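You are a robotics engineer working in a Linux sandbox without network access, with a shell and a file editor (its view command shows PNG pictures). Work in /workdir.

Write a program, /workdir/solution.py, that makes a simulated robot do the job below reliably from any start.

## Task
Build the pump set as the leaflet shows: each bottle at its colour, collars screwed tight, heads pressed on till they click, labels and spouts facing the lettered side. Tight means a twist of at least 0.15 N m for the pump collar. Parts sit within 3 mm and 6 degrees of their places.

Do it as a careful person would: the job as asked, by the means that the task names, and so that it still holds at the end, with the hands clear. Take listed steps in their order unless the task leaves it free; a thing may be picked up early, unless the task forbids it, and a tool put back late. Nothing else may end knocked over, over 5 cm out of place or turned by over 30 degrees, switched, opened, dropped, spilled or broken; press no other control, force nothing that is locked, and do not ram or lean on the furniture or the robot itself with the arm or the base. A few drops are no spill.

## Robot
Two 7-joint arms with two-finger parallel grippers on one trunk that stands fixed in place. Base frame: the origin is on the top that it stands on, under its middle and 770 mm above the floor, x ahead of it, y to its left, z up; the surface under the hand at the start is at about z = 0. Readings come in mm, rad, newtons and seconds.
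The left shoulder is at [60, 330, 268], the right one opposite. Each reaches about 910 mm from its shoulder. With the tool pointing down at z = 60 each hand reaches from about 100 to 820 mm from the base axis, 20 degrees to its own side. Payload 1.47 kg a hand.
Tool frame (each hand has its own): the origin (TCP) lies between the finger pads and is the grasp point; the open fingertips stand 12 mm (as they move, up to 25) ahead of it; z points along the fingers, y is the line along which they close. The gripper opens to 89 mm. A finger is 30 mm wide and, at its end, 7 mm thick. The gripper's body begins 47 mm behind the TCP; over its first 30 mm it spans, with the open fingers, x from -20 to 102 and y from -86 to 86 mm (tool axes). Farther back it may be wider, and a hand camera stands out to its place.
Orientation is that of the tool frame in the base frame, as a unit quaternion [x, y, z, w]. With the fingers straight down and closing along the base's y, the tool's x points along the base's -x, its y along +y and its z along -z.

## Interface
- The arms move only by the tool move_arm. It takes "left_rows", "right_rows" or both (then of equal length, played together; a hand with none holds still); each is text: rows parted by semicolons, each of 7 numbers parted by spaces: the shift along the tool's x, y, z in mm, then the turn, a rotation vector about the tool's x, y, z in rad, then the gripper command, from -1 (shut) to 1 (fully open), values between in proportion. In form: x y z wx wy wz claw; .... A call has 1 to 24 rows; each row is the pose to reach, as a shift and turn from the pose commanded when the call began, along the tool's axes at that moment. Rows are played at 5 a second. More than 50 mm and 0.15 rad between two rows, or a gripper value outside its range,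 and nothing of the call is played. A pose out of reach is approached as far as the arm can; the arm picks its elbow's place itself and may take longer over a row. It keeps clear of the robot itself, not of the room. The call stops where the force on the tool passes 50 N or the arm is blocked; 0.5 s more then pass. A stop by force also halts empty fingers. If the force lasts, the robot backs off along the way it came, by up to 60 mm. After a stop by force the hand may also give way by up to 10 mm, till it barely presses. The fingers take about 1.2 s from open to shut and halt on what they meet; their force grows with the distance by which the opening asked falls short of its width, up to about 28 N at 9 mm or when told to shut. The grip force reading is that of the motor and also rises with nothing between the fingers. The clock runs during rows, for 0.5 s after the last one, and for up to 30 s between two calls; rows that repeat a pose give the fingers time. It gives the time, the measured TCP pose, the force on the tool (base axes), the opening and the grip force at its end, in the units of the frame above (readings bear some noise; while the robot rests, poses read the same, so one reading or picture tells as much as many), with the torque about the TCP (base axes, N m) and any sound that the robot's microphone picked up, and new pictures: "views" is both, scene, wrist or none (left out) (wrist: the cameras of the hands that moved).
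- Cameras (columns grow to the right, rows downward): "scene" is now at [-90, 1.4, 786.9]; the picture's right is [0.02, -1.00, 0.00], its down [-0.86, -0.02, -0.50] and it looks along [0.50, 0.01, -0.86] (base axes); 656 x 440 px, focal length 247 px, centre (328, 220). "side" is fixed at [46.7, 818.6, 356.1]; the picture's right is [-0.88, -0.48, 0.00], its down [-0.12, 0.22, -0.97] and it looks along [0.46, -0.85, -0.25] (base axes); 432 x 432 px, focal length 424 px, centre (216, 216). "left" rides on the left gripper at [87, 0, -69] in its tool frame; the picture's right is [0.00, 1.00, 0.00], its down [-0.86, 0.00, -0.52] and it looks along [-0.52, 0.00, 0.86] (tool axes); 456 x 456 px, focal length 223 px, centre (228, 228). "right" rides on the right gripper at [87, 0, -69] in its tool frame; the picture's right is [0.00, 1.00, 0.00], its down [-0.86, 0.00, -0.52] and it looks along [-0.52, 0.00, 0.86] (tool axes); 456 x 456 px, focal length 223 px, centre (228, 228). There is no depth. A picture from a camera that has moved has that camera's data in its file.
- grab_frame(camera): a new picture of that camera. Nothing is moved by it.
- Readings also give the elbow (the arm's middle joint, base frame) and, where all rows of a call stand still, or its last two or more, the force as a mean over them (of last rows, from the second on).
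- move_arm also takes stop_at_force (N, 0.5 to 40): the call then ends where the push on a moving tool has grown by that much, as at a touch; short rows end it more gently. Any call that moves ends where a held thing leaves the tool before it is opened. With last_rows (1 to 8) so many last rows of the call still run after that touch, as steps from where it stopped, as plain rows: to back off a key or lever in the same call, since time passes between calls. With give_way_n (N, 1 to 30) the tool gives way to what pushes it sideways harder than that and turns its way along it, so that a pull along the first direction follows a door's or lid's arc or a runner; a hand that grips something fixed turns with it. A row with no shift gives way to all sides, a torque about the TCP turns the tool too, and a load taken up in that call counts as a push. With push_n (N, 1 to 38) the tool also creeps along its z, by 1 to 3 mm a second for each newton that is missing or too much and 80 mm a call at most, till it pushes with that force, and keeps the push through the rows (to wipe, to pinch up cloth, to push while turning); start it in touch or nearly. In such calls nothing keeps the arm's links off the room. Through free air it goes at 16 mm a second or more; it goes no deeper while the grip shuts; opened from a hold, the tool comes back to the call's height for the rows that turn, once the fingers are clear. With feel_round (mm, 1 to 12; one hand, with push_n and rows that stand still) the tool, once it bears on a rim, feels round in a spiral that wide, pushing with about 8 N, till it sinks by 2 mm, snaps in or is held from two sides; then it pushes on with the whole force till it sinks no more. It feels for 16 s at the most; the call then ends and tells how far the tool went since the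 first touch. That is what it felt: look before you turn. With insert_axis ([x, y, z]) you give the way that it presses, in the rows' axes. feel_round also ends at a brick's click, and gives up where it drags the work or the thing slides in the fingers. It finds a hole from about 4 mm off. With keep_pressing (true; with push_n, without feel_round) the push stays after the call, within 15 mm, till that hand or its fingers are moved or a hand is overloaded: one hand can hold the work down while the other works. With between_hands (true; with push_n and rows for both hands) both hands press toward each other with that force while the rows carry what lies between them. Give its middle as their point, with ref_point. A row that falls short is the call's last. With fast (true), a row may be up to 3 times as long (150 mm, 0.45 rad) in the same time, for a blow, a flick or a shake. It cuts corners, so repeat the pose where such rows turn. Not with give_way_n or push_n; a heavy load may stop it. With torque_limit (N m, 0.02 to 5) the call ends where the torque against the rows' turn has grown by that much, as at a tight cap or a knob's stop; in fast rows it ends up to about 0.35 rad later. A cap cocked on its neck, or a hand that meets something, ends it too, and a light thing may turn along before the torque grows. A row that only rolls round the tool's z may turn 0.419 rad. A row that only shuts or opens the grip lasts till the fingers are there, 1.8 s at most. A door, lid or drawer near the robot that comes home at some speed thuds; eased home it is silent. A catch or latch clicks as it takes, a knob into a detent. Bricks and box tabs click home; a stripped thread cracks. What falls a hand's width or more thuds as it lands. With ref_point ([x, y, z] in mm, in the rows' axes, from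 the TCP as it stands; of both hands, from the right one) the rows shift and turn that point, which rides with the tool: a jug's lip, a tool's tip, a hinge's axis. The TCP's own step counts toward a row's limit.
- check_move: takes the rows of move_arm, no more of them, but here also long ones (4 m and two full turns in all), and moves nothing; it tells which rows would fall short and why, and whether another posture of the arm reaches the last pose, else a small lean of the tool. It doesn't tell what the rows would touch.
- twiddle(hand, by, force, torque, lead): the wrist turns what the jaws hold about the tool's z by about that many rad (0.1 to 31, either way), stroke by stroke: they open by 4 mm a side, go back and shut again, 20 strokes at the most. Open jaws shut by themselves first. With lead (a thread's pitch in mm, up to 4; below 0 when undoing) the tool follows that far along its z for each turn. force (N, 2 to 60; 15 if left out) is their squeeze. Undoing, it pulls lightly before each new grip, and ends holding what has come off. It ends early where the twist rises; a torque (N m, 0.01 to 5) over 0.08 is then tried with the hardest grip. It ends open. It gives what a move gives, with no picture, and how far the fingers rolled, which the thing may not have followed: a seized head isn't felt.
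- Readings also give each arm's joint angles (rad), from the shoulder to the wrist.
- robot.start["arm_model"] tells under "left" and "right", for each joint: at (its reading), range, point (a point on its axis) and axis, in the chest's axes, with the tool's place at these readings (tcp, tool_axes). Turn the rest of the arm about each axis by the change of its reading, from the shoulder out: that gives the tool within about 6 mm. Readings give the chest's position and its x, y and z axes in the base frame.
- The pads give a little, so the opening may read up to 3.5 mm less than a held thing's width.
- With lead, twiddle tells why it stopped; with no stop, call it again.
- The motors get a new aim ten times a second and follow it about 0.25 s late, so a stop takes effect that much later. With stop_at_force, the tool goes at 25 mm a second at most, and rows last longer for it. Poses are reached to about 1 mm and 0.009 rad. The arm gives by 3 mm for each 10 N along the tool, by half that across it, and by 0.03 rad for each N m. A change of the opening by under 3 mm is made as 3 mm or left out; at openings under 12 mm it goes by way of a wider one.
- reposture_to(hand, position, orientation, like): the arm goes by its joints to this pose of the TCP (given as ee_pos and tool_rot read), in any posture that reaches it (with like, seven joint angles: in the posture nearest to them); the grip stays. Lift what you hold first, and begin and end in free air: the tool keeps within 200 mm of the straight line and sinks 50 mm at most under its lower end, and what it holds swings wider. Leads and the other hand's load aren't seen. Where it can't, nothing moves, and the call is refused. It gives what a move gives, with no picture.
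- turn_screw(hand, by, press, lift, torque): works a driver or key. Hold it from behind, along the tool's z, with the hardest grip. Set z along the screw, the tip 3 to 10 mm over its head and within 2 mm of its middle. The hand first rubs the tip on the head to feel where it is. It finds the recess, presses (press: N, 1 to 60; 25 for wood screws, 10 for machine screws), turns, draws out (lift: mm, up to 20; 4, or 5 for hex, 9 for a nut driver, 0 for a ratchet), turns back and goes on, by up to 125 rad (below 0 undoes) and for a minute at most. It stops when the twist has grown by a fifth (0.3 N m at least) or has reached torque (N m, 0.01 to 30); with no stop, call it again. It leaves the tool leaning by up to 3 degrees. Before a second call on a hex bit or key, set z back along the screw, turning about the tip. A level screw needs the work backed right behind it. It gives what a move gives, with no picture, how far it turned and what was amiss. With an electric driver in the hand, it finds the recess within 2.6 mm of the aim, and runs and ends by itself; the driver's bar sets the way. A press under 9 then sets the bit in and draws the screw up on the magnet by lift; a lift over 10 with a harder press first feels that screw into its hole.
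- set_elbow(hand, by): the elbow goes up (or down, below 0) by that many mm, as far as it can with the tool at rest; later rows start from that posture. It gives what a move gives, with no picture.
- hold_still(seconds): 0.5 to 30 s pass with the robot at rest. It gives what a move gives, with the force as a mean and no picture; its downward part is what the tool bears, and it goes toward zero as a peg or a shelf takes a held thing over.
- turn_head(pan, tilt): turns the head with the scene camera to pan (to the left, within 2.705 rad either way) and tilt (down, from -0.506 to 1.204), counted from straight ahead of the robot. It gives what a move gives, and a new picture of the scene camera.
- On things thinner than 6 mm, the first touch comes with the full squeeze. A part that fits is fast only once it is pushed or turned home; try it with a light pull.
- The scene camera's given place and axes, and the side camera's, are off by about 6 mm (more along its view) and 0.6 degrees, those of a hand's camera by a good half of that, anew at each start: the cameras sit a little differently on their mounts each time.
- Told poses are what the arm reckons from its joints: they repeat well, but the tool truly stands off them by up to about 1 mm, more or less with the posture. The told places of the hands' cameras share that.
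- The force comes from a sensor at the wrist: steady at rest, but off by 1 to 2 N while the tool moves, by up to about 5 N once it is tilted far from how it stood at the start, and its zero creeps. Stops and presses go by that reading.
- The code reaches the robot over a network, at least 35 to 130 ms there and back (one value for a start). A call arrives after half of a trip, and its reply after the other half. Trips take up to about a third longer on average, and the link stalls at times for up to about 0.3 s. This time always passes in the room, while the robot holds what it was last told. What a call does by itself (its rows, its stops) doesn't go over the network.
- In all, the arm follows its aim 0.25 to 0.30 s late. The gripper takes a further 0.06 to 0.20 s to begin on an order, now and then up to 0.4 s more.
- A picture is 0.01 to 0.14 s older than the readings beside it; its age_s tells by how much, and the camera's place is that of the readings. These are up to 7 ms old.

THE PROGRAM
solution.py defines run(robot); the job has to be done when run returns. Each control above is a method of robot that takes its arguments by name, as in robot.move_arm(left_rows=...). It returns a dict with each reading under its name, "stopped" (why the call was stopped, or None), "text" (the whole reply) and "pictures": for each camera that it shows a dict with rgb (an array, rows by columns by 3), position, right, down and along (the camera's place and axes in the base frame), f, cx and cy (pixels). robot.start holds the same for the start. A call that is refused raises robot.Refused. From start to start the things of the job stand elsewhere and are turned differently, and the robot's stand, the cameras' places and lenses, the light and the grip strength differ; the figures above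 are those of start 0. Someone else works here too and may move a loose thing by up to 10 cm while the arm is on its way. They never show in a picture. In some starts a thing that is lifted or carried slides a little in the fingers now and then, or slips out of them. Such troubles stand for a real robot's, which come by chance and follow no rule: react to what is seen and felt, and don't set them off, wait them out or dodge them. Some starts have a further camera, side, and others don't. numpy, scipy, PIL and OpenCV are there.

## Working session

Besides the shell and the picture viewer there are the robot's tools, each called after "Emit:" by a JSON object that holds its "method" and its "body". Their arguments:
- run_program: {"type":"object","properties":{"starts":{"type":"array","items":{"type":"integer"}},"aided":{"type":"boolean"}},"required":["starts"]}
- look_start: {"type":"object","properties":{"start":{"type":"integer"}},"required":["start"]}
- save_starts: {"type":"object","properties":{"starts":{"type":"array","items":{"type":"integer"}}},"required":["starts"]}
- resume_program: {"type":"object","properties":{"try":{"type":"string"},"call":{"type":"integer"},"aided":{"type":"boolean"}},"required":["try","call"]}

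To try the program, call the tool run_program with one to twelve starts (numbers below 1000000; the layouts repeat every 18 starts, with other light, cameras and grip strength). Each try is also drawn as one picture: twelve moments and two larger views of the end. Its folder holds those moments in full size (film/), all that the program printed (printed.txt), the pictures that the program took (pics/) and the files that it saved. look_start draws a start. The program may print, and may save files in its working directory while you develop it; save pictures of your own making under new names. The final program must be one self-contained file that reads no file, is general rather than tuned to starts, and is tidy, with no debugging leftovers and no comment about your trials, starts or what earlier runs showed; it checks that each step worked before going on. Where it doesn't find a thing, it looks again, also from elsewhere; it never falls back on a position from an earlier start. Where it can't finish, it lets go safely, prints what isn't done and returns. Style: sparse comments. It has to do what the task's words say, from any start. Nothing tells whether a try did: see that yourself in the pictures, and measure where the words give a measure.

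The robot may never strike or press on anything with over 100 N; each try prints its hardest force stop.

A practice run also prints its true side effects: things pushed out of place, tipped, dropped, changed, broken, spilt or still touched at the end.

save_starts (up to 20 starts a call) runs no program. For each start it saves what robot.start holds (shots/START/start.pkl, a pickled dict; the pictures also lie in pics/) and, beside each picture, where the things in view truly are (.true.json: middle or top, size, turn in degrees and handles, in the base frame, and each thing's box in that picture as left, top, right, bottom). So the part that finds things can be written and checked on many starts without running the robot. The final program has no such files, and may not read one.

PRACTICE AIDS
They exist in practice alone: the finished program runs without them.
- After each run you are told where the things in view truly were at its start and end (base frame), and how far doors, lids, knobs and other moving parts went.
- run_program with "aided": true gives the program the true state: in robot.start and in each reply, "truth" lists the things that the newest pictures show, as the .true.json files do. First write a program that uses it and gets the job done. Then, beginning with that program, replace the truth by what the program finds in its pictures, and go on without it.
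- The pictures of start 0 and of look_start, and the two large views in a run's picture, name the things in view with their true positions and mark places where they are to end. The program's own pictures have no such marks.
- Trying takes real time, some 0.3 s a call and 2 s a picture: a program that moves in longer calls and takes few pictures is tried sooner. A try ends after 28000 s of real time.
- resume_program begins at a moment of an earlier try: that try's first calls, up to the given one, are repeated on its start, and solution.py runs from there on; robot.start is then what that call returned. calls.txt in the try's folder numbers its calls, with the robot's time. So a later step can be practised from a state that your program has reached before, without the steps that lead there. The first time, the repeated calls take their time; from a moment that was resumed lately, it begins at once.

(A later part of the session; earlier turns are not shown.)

View /workdir/dev/m0.png

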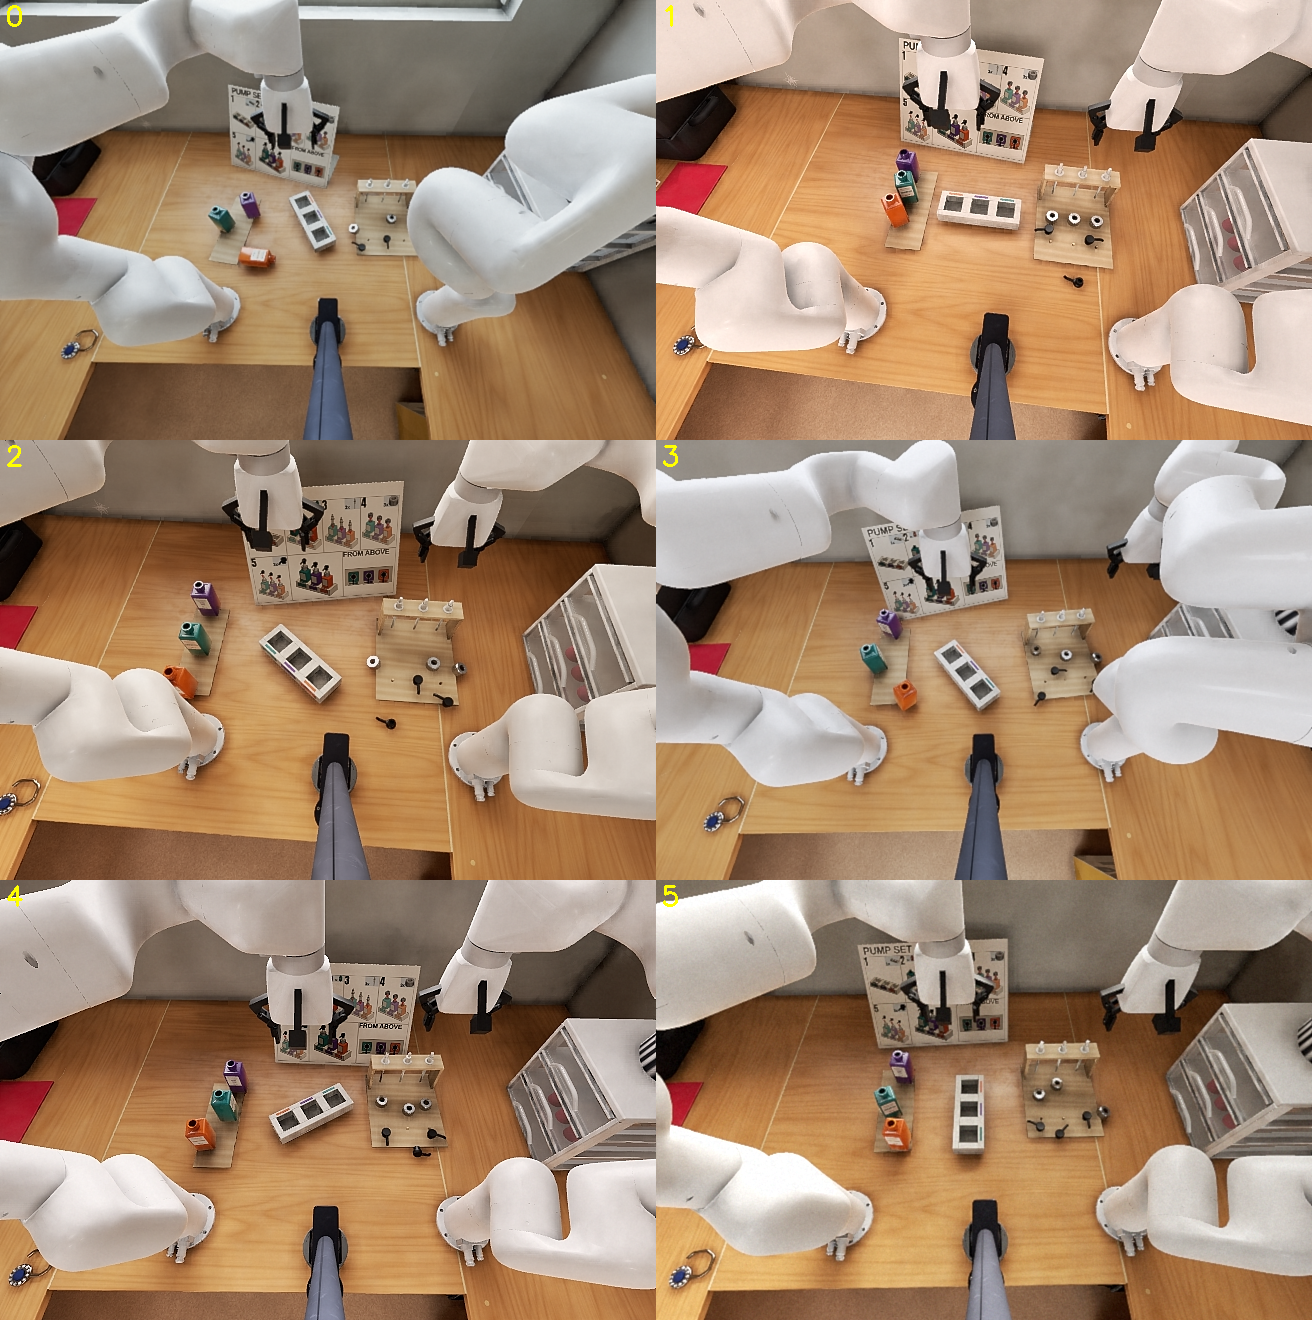

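View /workdir/dev/m1.png

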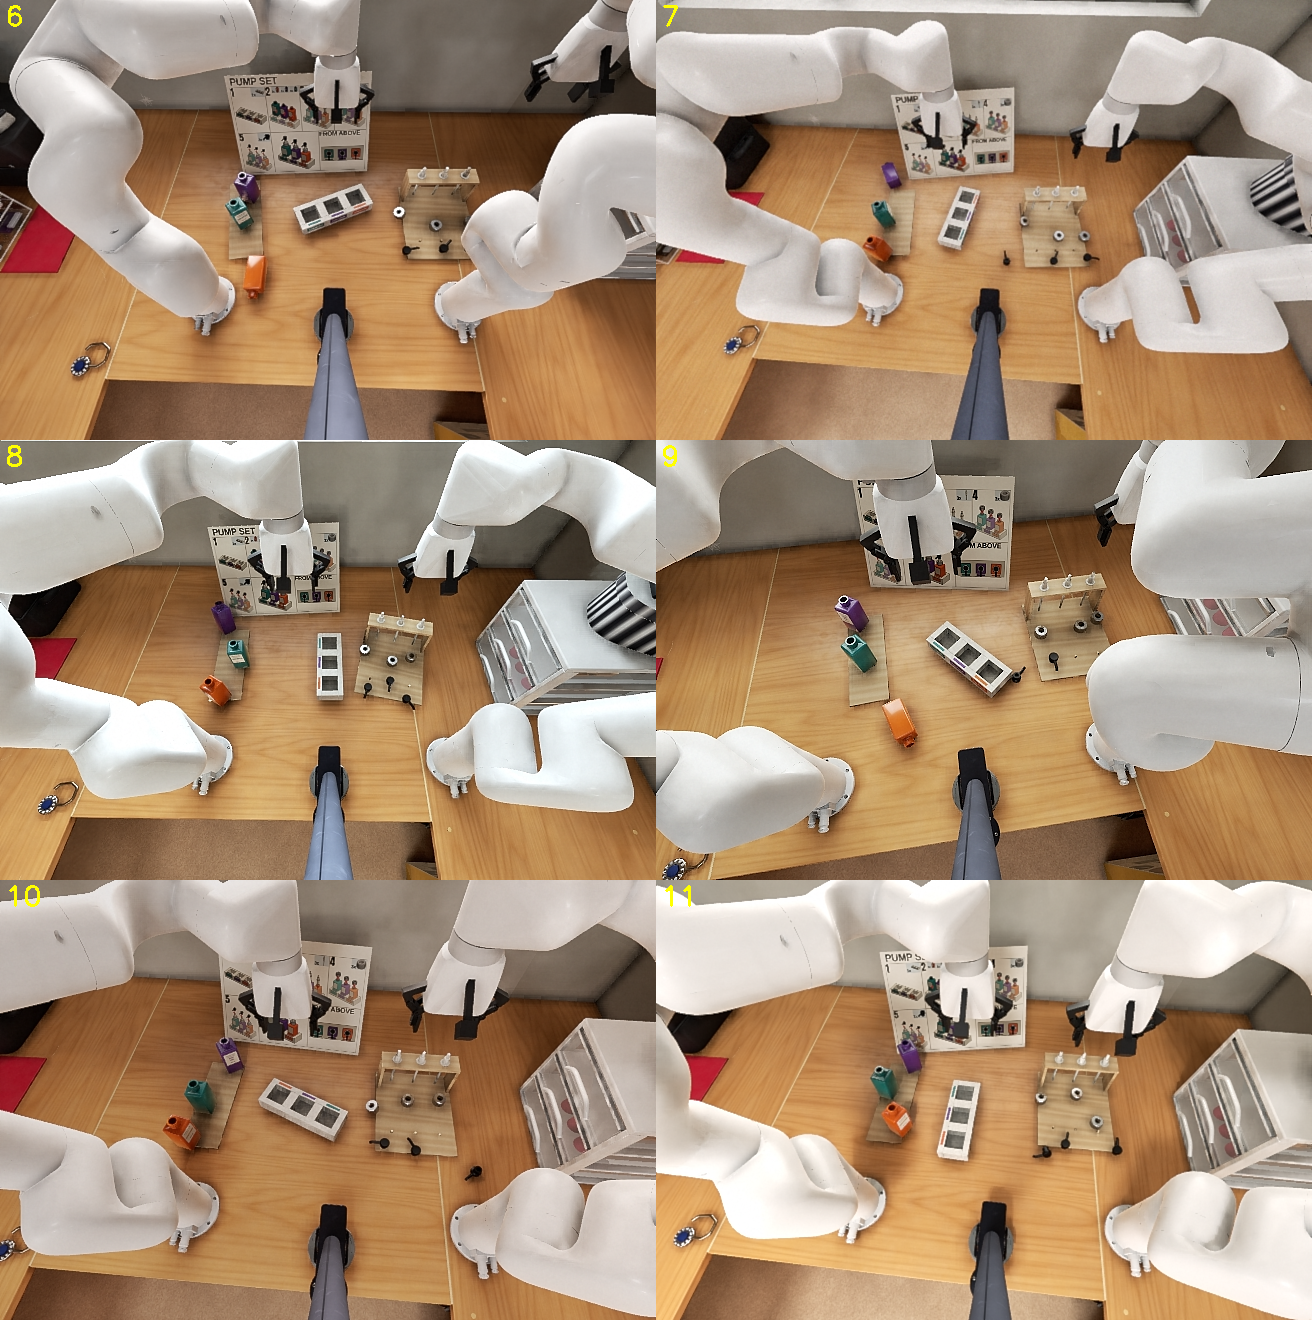

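View /workdir/dev/m2.png

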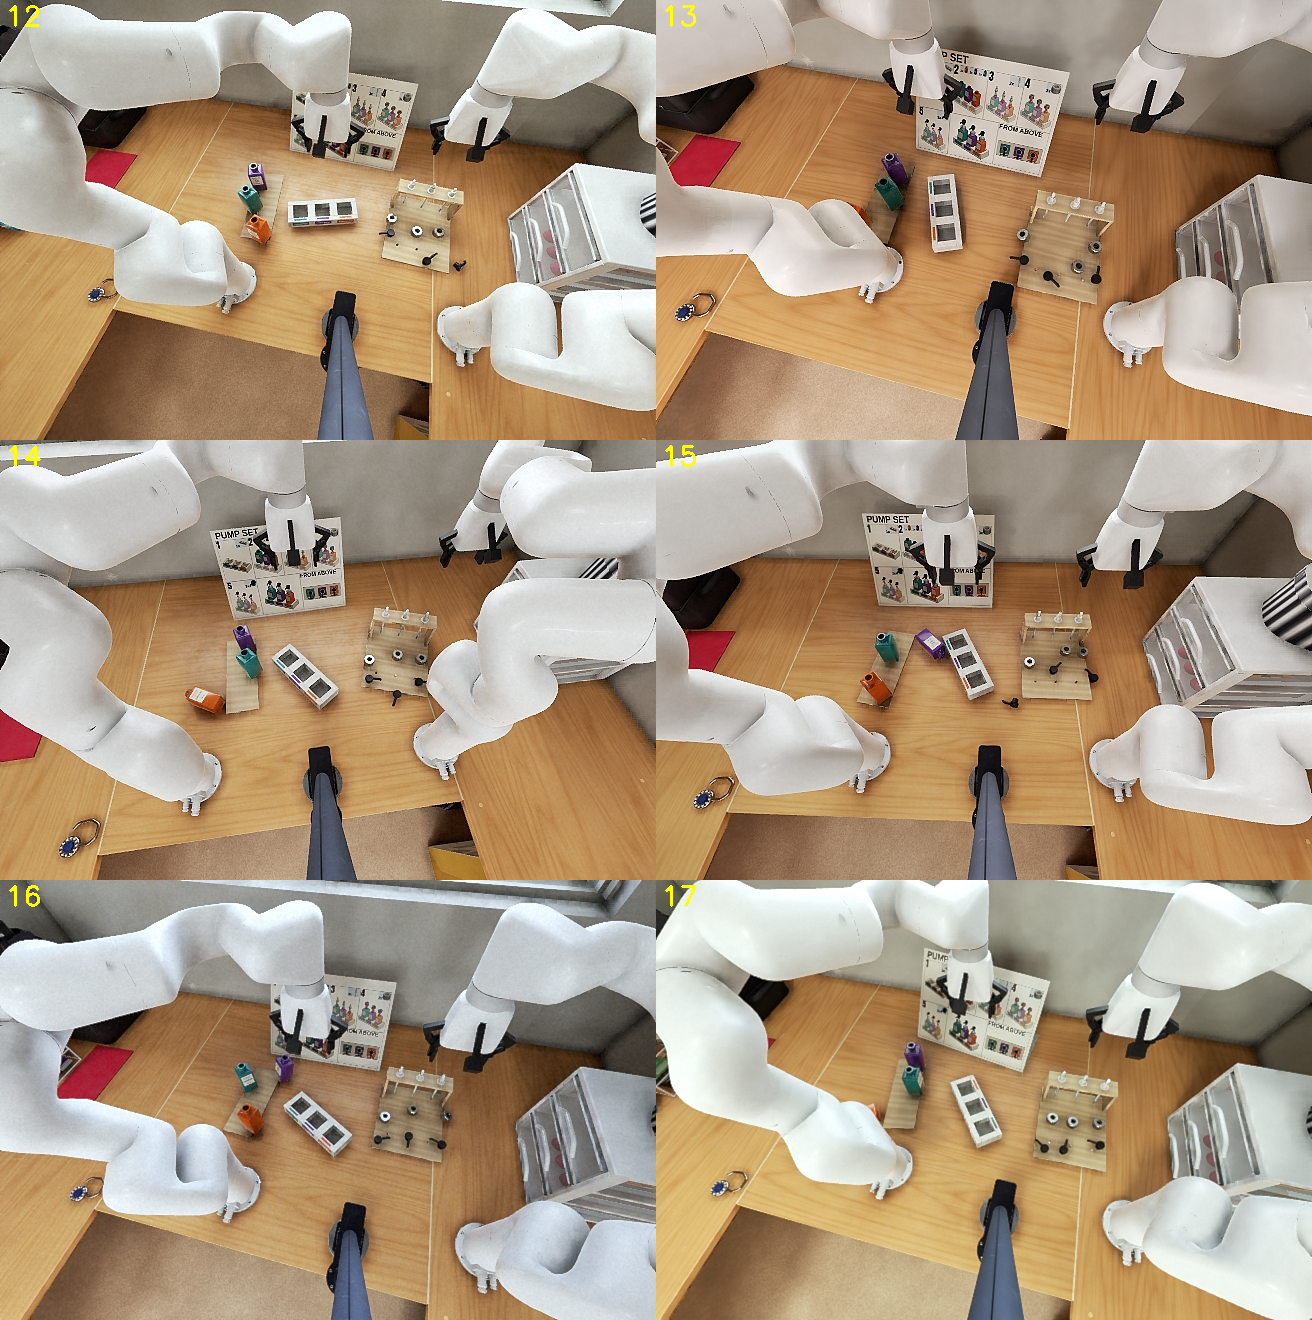

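Emit:
{"method": "look_start", "body": {"start": 1}}

```text
t: 0.0
left_ee_pos: [373.4, 119.2, 353.2]
left_tool_rot: [0.0, 1.0, 0.0, 0.0]
left_wrist_force: [0.0, 0.0, 0.0]
left_moment: [0.0, 0.0, 0.0]
left_grip_width: 88.8
left_gripper_force: 0.0
left_joint angles: [1.059, -0.368, -0.375, 2.019, -0.133, 1.468, -2.421]
left_elbow: [46.8, 391.9, 559.0]
right_ee_pos: [407.7, -218.3, 305.6]
right_tool_rot: [0.001, 1.0, 0.0, 0.0]
right_wrist_force: [0.0, 0.0, 0.0]
right_moment: [0.0, 0.0, 0.0]
right_grip_width: 88.8
right_gripper_force: 0.1
right_joint angles: [1.368, -0.623, -0.805, 2.176, -0.438, 1.44, -2.414]
right_elbow: [67.9, -475.9, 527.1]
chest position: [-0.0, -0.1, 268.0]
chest axes: [[1.0, -0.0002, 0.0], [0.0002, 1.0, 0.0], [0.0, 0.0, 1.0]]
head pan, tilt: [0.105, 1.047]
pictures: runs/002_start1/pics/000_scene.png, runs/002_start1/pics/000_right.png, runs/002_start1/pics/000_left.png, runs/002_start1/pics/000_side.png
```

View /workdir/runs/002_start1/pics/000_right.png

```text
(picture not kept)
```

View /workdir/runs/002_start1/pics/000_side.png

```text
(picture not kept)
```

```bash
cd /workdir; cat > dev/m2.py <<'E'
import pickle,numpy as np,cv2
from PIL import Image
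ims=[]
for s in [1,13,8,4]:
    st=pickle.load(open(f'shots/{s}/start.pkl','rb'))
    ims.append(np.hstack([cv2.resize(st['pictures'][c]['rgb'],(684,684),interpolation=cv2.INTER_CUBIC) for c in ['left','right']]))
Image.fromarray(np.vstack(ims[:2])).save('dev/a.png')
Image.fromarray(np.vstack(ims[2:])).save('dev/b.png')
E
python3 dev/m2.py
```

```text
(no output)
```

View /workdir/dev/a.png

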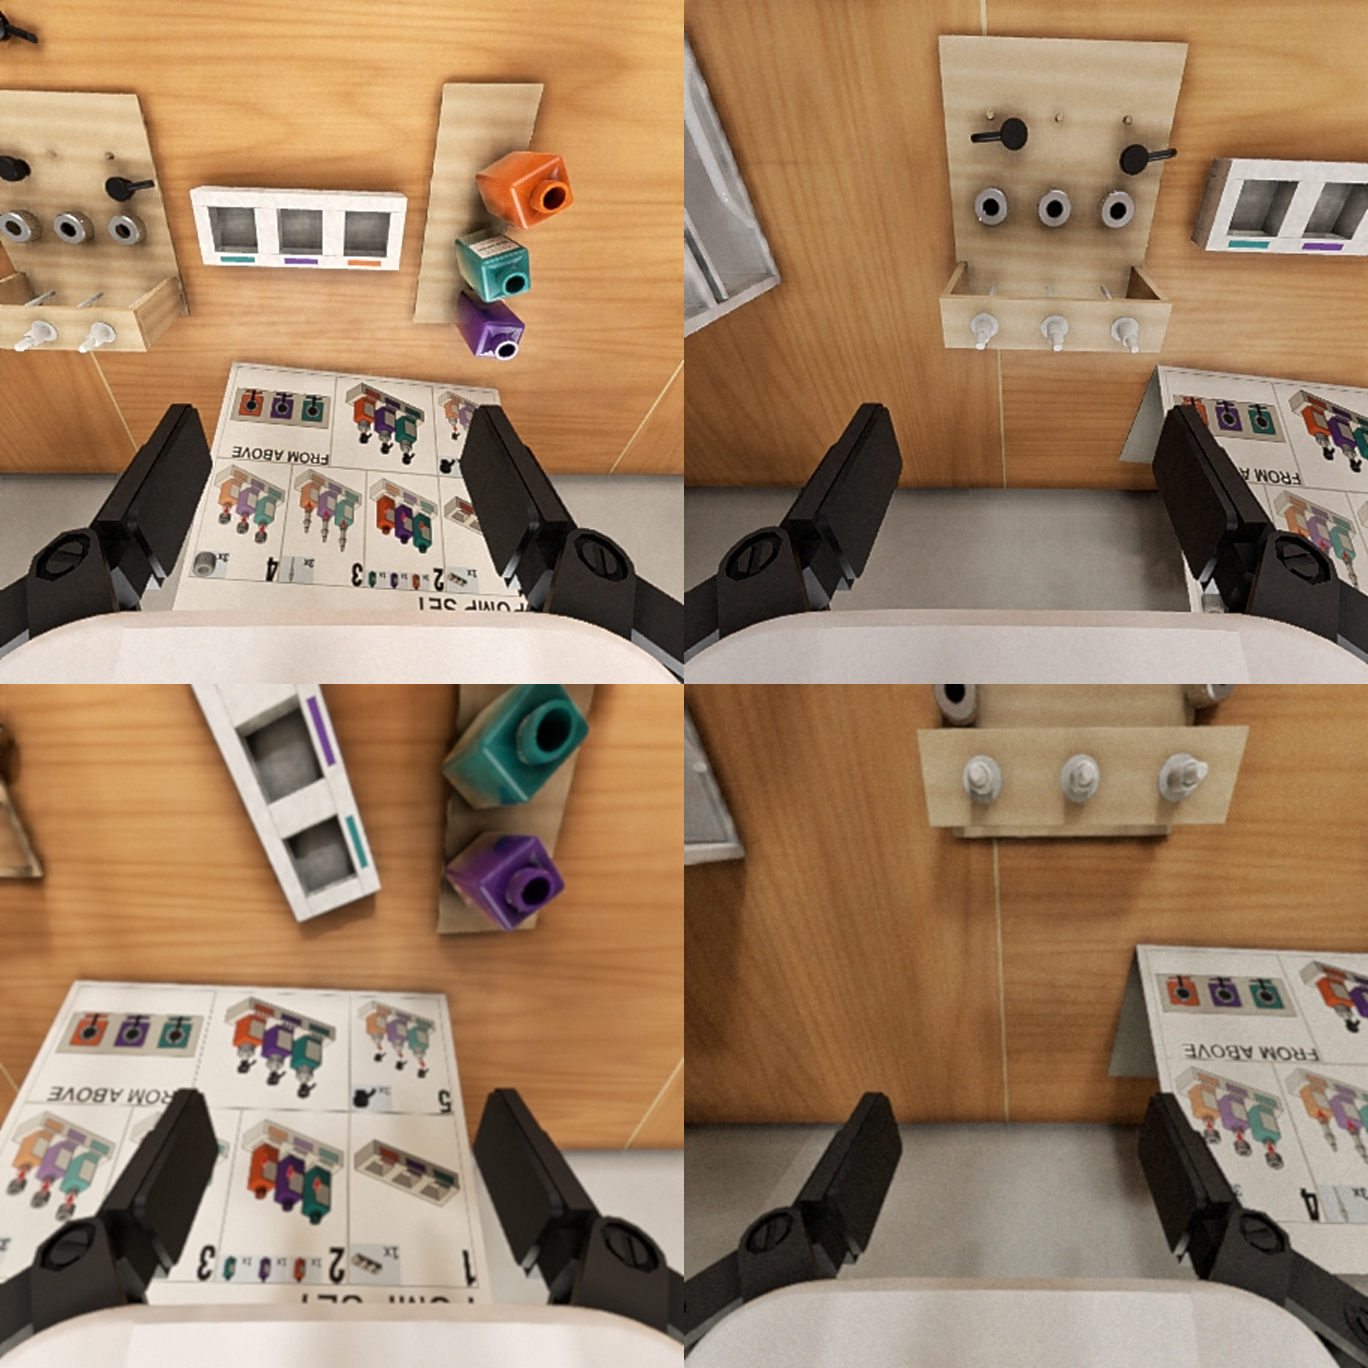

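```bash
cd /workdir; cat > dev/base.py <<'E'
import numpy as np, pickle
from scipy.spatial.transform import Rotation as Rot

def rv(v): return Rot.from_rotvec(v).as_matrix()
def rz(a): return rv([0,0,a])
def unit(v):
    v=np.asarray(v,float); return v/np.linalg.norm(v)
DOWN=np.diag([-1.,1,-1])
def frame(z,x):
    z=unit(z); x=unit(np.asarray(x,float)-z*np.dot(x,z)); return np.column_stack([x,np.cross(z,x),z])
CAM_P=np.array([87.5,0,-69.5]); CAM_R=np.array([[0,1,0],[-.857,0,-.516],[-.516,0,.857]]).T

class Bot:
    def __init__(s,robot):
        s.r=robot; s.st=dict(robot.start); s.claw={'left':1.,'right':1.}; s.shots=[]
    def upd(s,o):
        s.st.update({k:v for k,v in o.items() if k!='pictures'}); s.last=o; return o
    def pose(s,h): return np.array(s.st[h+'_ee_pos'],float), Rot.from_quat(s.st[h+'_tool_rot']).as_matrix()
    def go(s,h,p=None,R=None,claw=None,step=45,**kw):
        p0,R0=s.pose(h)
        p=p0 if p is None else np.asarray(p,float); R=R0 if R is None else R
        if claw is not None: s.claw[h]=claw
        d=R0.T@(p-p0); w=Rot.from_matrix(R0.T@R).as_rotvec()
        n=int(max(1,np.ceil(np.linalg.norm(d)/step),np.ceil(np.linalg.norm(w)/.14)))
        if n>24:
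            s.go(h,p0+R0@d/2,R0@rv(w/2),step=step,**kw); return s.go(h,p,R,step=step,**kw)
        rows=';'.join(' '.join('%.4f'%v for v in [*(d*i/n),*(w*i/n),s.claw[h]]) for i in range(1,n+1))
        o=s.upd(s.r.move_arm(**{h+'_rows':rows},**kw))
        p1,R1=s.pose(h)
        e=np.linalg.norm(p1-p); 
        if o['stopped'] or e>2: print('go',h,p.round(1),'->',p1,o['stopped'])
        return o
    def grip(s,h,claw):
        s.claw[h]=claw
        return s.upd(s.r.move_arm(**{h+'_rows':'0 0 0 0 0 0 %.3f'%claw}))
    def snap(s,h,tag=''):
        o=s.upd(s.r.grab_frame(camera=h)); p=dict(o['pictures'][h]); p['tag']=tag; p['cam']=h
        if h in('left','right'): p['tool']=s.pose(h); p['w']=s.st[h+'_grip_width']
        p['truth']=o.get('truth')
        s.shots.append(p); return p
    def lookat(s,h,tgt,along,dist,down):
        along=unit(along); d=unit(np.asarray(down,float)-along*np.dot(down,along)); C=np.column_stack([np.cross(d,along),d,along])
        R=C@CAM_R.T; u,_,vt=np.linalg.svd(R); R=u@vt
        p=np.asarray(tgt)-along*dist-R@CAM_P
        return p,R
    def save(s): pickle.dump(s.shots,open('shots.pkl','wb'))
E
cat > dev/e1.py <<'E'
def run(robot):
    b=Bot(robot)
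    print(robot.start['truth'])
    # leaflet with the left hand
    p,R=b.lookat('left',[620,60,130],[.8,0,-.6],300,[0,0,1])
    print(p,R)
    o=b.go('left',p,R); print(o['text'])
    b.snap('left','leaf')
    for y in (160,-30):
        p,R=b.lookat('left',[620,y,130],[.75,0,-.66],230,[0,0,1])
        b.go('left',p,R); b.snap('left','leaf')
    b.go('left',[380,90,300],DOWN)
    b.go('left',[400,75,110],DOWN); b.snap('left','caddy')
    b.go('left',[400,75,250],DOWN)
    b.go('left',[330,290,250],DOWN); b.go('left',[340,300,150],DOWN);b.snap('left','bottle')
    b.go('left',[330,290,300],DOWN)
    b.go('right',[465,-194,250],DOWN)
    b.go('right',[465,-194,165],DOWN); b.snap('right','pump')
    b.go('right',[465,-194,250],DOWN)
    b.go('right',[378,-193,250],DOWN)
    b.go('right',[378,-193,60],DOWN); b.snap('right','collar')
    b.go('right',[317,-245,50],DOWN); b.snap('right','head')
    b.go('right',[317,-245,150],DOWN)
    o=b.go('right',[230,-188,150],DOWN)
    o=b.go('right',[230,-188,50],DOWN); b.snap('right','head')
    print(o['text'])
    b.go('right',[300,-188,250],DOWN)
    b.save()
E
cat dev/base.py dev/e1.py > solution.py
```

```text
(no output)
```

Emit:
{"method": "run_program", "body": {"starts": [1], "aided": true}}

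```text
start 1: the program ran to its end; ended at 26 s after 28 calls; force stops 0; side effects: none; picture: runs/003_start1/film.png
truly, at the start (base frame, mm): pump caddy middle [378.0, 75.0, 20.0], turned 88.0 degrees; teal pump bottle middle [406.0, 288.0, 64.0], turned -70.0 degrees; dip tube pump middle [465.0, -132.0, 81.0], turned -91.0 degrees; purple pump bottle middle [482.0, 300.0, 64.0], turned 176.0 degrees; dip tube pump middle [463.0, -194.0, 81.0], turned -91.0 degrees; orange pump bottle middle [329.0, 300.0, 64.0], turned -148.0 degrees; dip tube pump middle [462.0, -256.0, 81.0], turned -91.0 degrees; pump collar middle [380.0, -131.0, 18.0], turned -91.0 degrees; pump head middle [334.0, -108.0, 19.0], turned -171.0 degrees; pump collar middle [378.0, -193.0, 18.0], turned -91.0 degrees; pump head middle [202.0, -188.0, 11.0], turned -18.0 degrees; pump collar middle [377.0, -255.0, 18.0], turned -91.0 degrees; pump head middle [317.0, -245.0, 19.0], turned 5.0 degrees; pump parts rack middle [373.0, -192.0, 56.0], turned -91.0 degrees; bottle board middle [375.0, 272.0, 4.0], turned -90.0 degrees; hair roller middle [350.0, -554.0, 133.0], turned 180.0 degrees
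truly, at the end (base frame, mm): pump caddy middle [378.0, 75.0, 20.0], turned 88.0 degrees; teal pump bottle middle [406.0, 288.0, 64.0], turned -70.0 degrees; dip tube pump middle [465.0, -132.0, 81.0], turned -91.0 degrees; purple pump bottle middle [482.0, 300.0, 64.0], turned 176.0 degrees; dip tube pump middle [463.0, -194.0, 81.0], turned -91.0 degrees; orange pump bottle middle [329.0, 300.0, 64.0], turned -148.0 degrees; dip tube pump middle [462.0, -256.0, 81.0], turned -91.0 degrees; pump collar middle [380.0, -131.0, 18.0], turned -91.0 degrees; pump head middle [334.0, -108.0, 19.0], turned -171.0 degrees; pump collar middle [378.0, -193.0, 18.0], turned -91.0 degrees; pump head middle [202.0, -188.0, 11.0], turned -18.0 degrees; pump collar middle [377.0, -255.0, 18.0], turned -91.0 degrees; pump head middle [317.0, -245.0, 19.0], turned 5.0 degrees; pump parts rack middle [373.0, -192.0, 56.0], turned -91.0 degrees; bottle board middle [375.0, 272.0, 4.0], turned -90.0 degrees; hair roller middle [300.0, -554.0, 133.0], turned 180.0 degrees
.0]}, {'name': 'pump head', 'centre': [317.0, -245.0, 19.0], 'size': [25.0, 52.0, 22.0], 'yaw': 5.0, 'tilt': 0, 'foot_top_z': [8.0, 31.0]}, {'name': 'pump parts rack', 'centre': [373.0, -192.0, 56.0], 'size': [210.0, 250.0, 112.0], 'yaw': -91.0, 'tilt': 0, 'foot_top_z': [0.0, 112.0]}, {'name': 'bottle board', 'centre': [375.0, 272.0, 4.0], 'size': [100.0, 270.0, 8.0], 'yaw': -90.0, 'tilt': 0, 'foot_top_z': [0.0, 8.0]}, {'name': 'hair roller', 'centre': [350.0, -554.0, 133.0], 'size': [40.0, 40.0, 60.0], 'yaw': 180.0, 'tilt': 0, 'foot_top_z': [103.0, 163.0]}]
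[487.20671629  60.         278.48460722] [[-0.92667341  0.          0.37586753]
 [ 0.          1.          0.        ]
 [-0.37586753  0.         -0.92667341]]
t: 1.4
left_ee_pos: [486.6, 60.0, 278.6]
left_tool_rot: [0.001, 0.982, 0.001, 0.189]
left_wrist_force: [0.5, -0.4, -0.3]
left_moment: [0.05, 0.04, 0.02]
left_grip_width: 88.8
left_gripper_force: 0.1
left_joint angles: [1.011, -0.133, -0.351, 2.135, -0.368, 0.859, -2.283]
left_elbow: [81.2, 331.0, 565.1]
right_ee_pos: [407.7, -218.4, 305.5]
right_tool_rot: [0.001, 1.0, 0.0, 0.0]
right_wrist_force: [-0.1, 0.0, 0.1]
right_moment: [0.0, -0.02, 0.0]
right_grip_width: 88.8
right_gripper_force: 0.0
right_joint angles: [1.367, -0.623, -0.805, 2.176, -0.44, 1.44, -2.414]
right_elbow: [67.9, -475.9, 527.1]
left joints allow a turn about the tool's z of: [0.698, -5.411]
chest position: [-0.0, -0.1, 268.0]
chest axes: [[1.0, 0.0, 0.0], [0.0, 1.0, 0.0], [0.0, 0.0, 1.0]]
head pan, tilt: [0.105, 1.047]
go left [400.  75. 110.] -> [399.2  77.3 110.5] None
go right [ 378. -193.   60.] -> [ 375.8 -194.7   59.7] None
go right [ 317. -245.   50.] -> [ 317.2 -243.    49.7] None
t: 24.1
left_ee_pos: [329.6, 290.3, 300.4]
left_tool_rot: [0.001, 1.0, 0.0, 0.001]
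left_wrist_force: [0.2, 0.1, -0.2]
left_moment: [-0.01, 0.04, 0.0]
left_grip_width: 88.8
left_gripper_force: 0.1
left_joint angles: [0.824, -0.834, -0.459, 2.429, -0.337, 1.494, -2.615]
left_elbow: [-48.9, 482.0, 500.0]
right_ee_pos: [229.3, -186.8, 50.1]
right_tool_rot: [0.0, 1.0, -0.002, -0.004]
right_wrist_force: [-0.3, -0.4, -0.1]
right_moment: [0.06, -0.05, 0.0]
right_grip_width: 88.8
right_gripper_force: 0.0
right_joint angles: [1.185, -0.586, -0.696, 3.072, -0.623, 0.649, -2.04]
right_elbow: [43.1, -461.9, 533.9]
right joints allow a turn about the tool's z of: [5.76, -1.396]
chest position: [-0.0, -0.1, 268.0]
chest axes: [[1.0, 0.0, 0.0], [0.0, 1.0, 0.0], [0.0, 0.0, 1.0]]
head pan, tilt: [0.105, 1.047]
```

```bash
cd /workdir; ls runs/003_start1 runs/003_start1/*; cat runs/003_start1/calls.txt | head -20; cat > dev/show.py <<'E'
import pickle,sys,numpy as np,cv2
from PIL import Image
def sheet(ims,cols,out,scale=1.5,labels=None):
    ims=[cv2.resize(i,None,fx=scale,fy=scale,interpolation=cv2.INTER_CUBIC) for i in ims]
    H=max(i.shape[0] for i in ims); W=max(i.shape[1] for i in ims)
    rows=(len(ims)+cols-1)//cols
    S=np.zeros((rows*H,cols*W,3),np.uint8)
    for k,i in enumerate(ims):
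        i=np.ascontiguousarray(i)
        if labels: cv2.putText(i,str(labels[k]),(3,16),0,0.55,(255,255,0),2)
        S[k//cols*H:k//cols*H+i.shape[0],k%cols*W:k%cols*W+i.shape[1]]=i
    Image.fromarray(S).save(out)
if __name__=='__main__':
    sh=pickle.load(open(sys.argv[1]+'/shots.pkl','rb'))
    idx=[int(a) for a in sys.argv[2].split(',')] if len(sys.argv)>2 and sys.argv[2]!='all' else range(len(sh))
    sc=float(sys.argv[3]) if len(sys.argv)>3 else 1.5
    cols=int(sys.argv[4]) if len(sys.argv)>4 else 2
    sheet([sh[i]['rgb'] for i in idx],cols,'dev/a.png',sc,[f"{i} {sh[i].get('tag','')}" for i in idx])
E
python3 - <<'E'
import sys; sys.path.insert(0,'/workdir/dev')
from show import *
sh=pickle.load(open('/workdir/runs/003_start1/shots.pkl','rb'))
sheet([sh[i]['rgb'][::-1,::-1][130:] for i in (1,2)],1,'/workdir/dev/b.png',2.5)
sheet([sh[i]['rgb'][:330] for i in range(3,9)],2,'/workdir/dev/a.png',1.6)
E
```

```text
runs/003_start1/calls.txt
runs/003_start1/film.png
runs/003_start1/printed.txt
runs/003_start1/shots.pkl
runs/003_start1/solution.py

runs/003_start1:
calls.txt
film
film.png
pics
printed.txt
shots.pkl
solution.py

runs/003_start1/film:
00_0s.png
01_0s.png
02_6s.png
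03_6s.png
04_12s.png
05_12s.png
06_18s.png
07_18s.png
08_23s.png
09_23s.png
10_26s.png
11_26s.png

runs/003_start1/pics:
000_left.json
000_left.png
000_right.json
000_right.png
000_scene.json
000_scene.png
000_side.json
000_side.png
002_left.json
002_left.png
004_left.json
004_left.png
006_left.json
006_left.png
010_left.json
010_left.png
015_left.json
015_left.png
019_right.json
019_right.png
024_right.json
024_right.png
026_right.json
026_right.png
031_right.json
031_right.png
1 1.4 s move_arm
2 1.5 s grab_frame
3 2.6 s move_arm
4 2.7 s grab_frame
5 4.3 s move_arm
6 4.3 s grab_frame
7 5.9 s move_arm
8 7.5 s move_arm
9 7.6 s grab_frame
10 9.0 s move_arm
11 10.9 s move_arm
12 12.3 s move_arm
13 12.3 s grab_frame
14 13.7 s move_arm
15 14.7 s move_arm
16 15.7 s move_arm
17 15.8 s grab_frame
18 16.8 s move_arm
19 17.8 s move_arm
20 19.4 s move_arm
```

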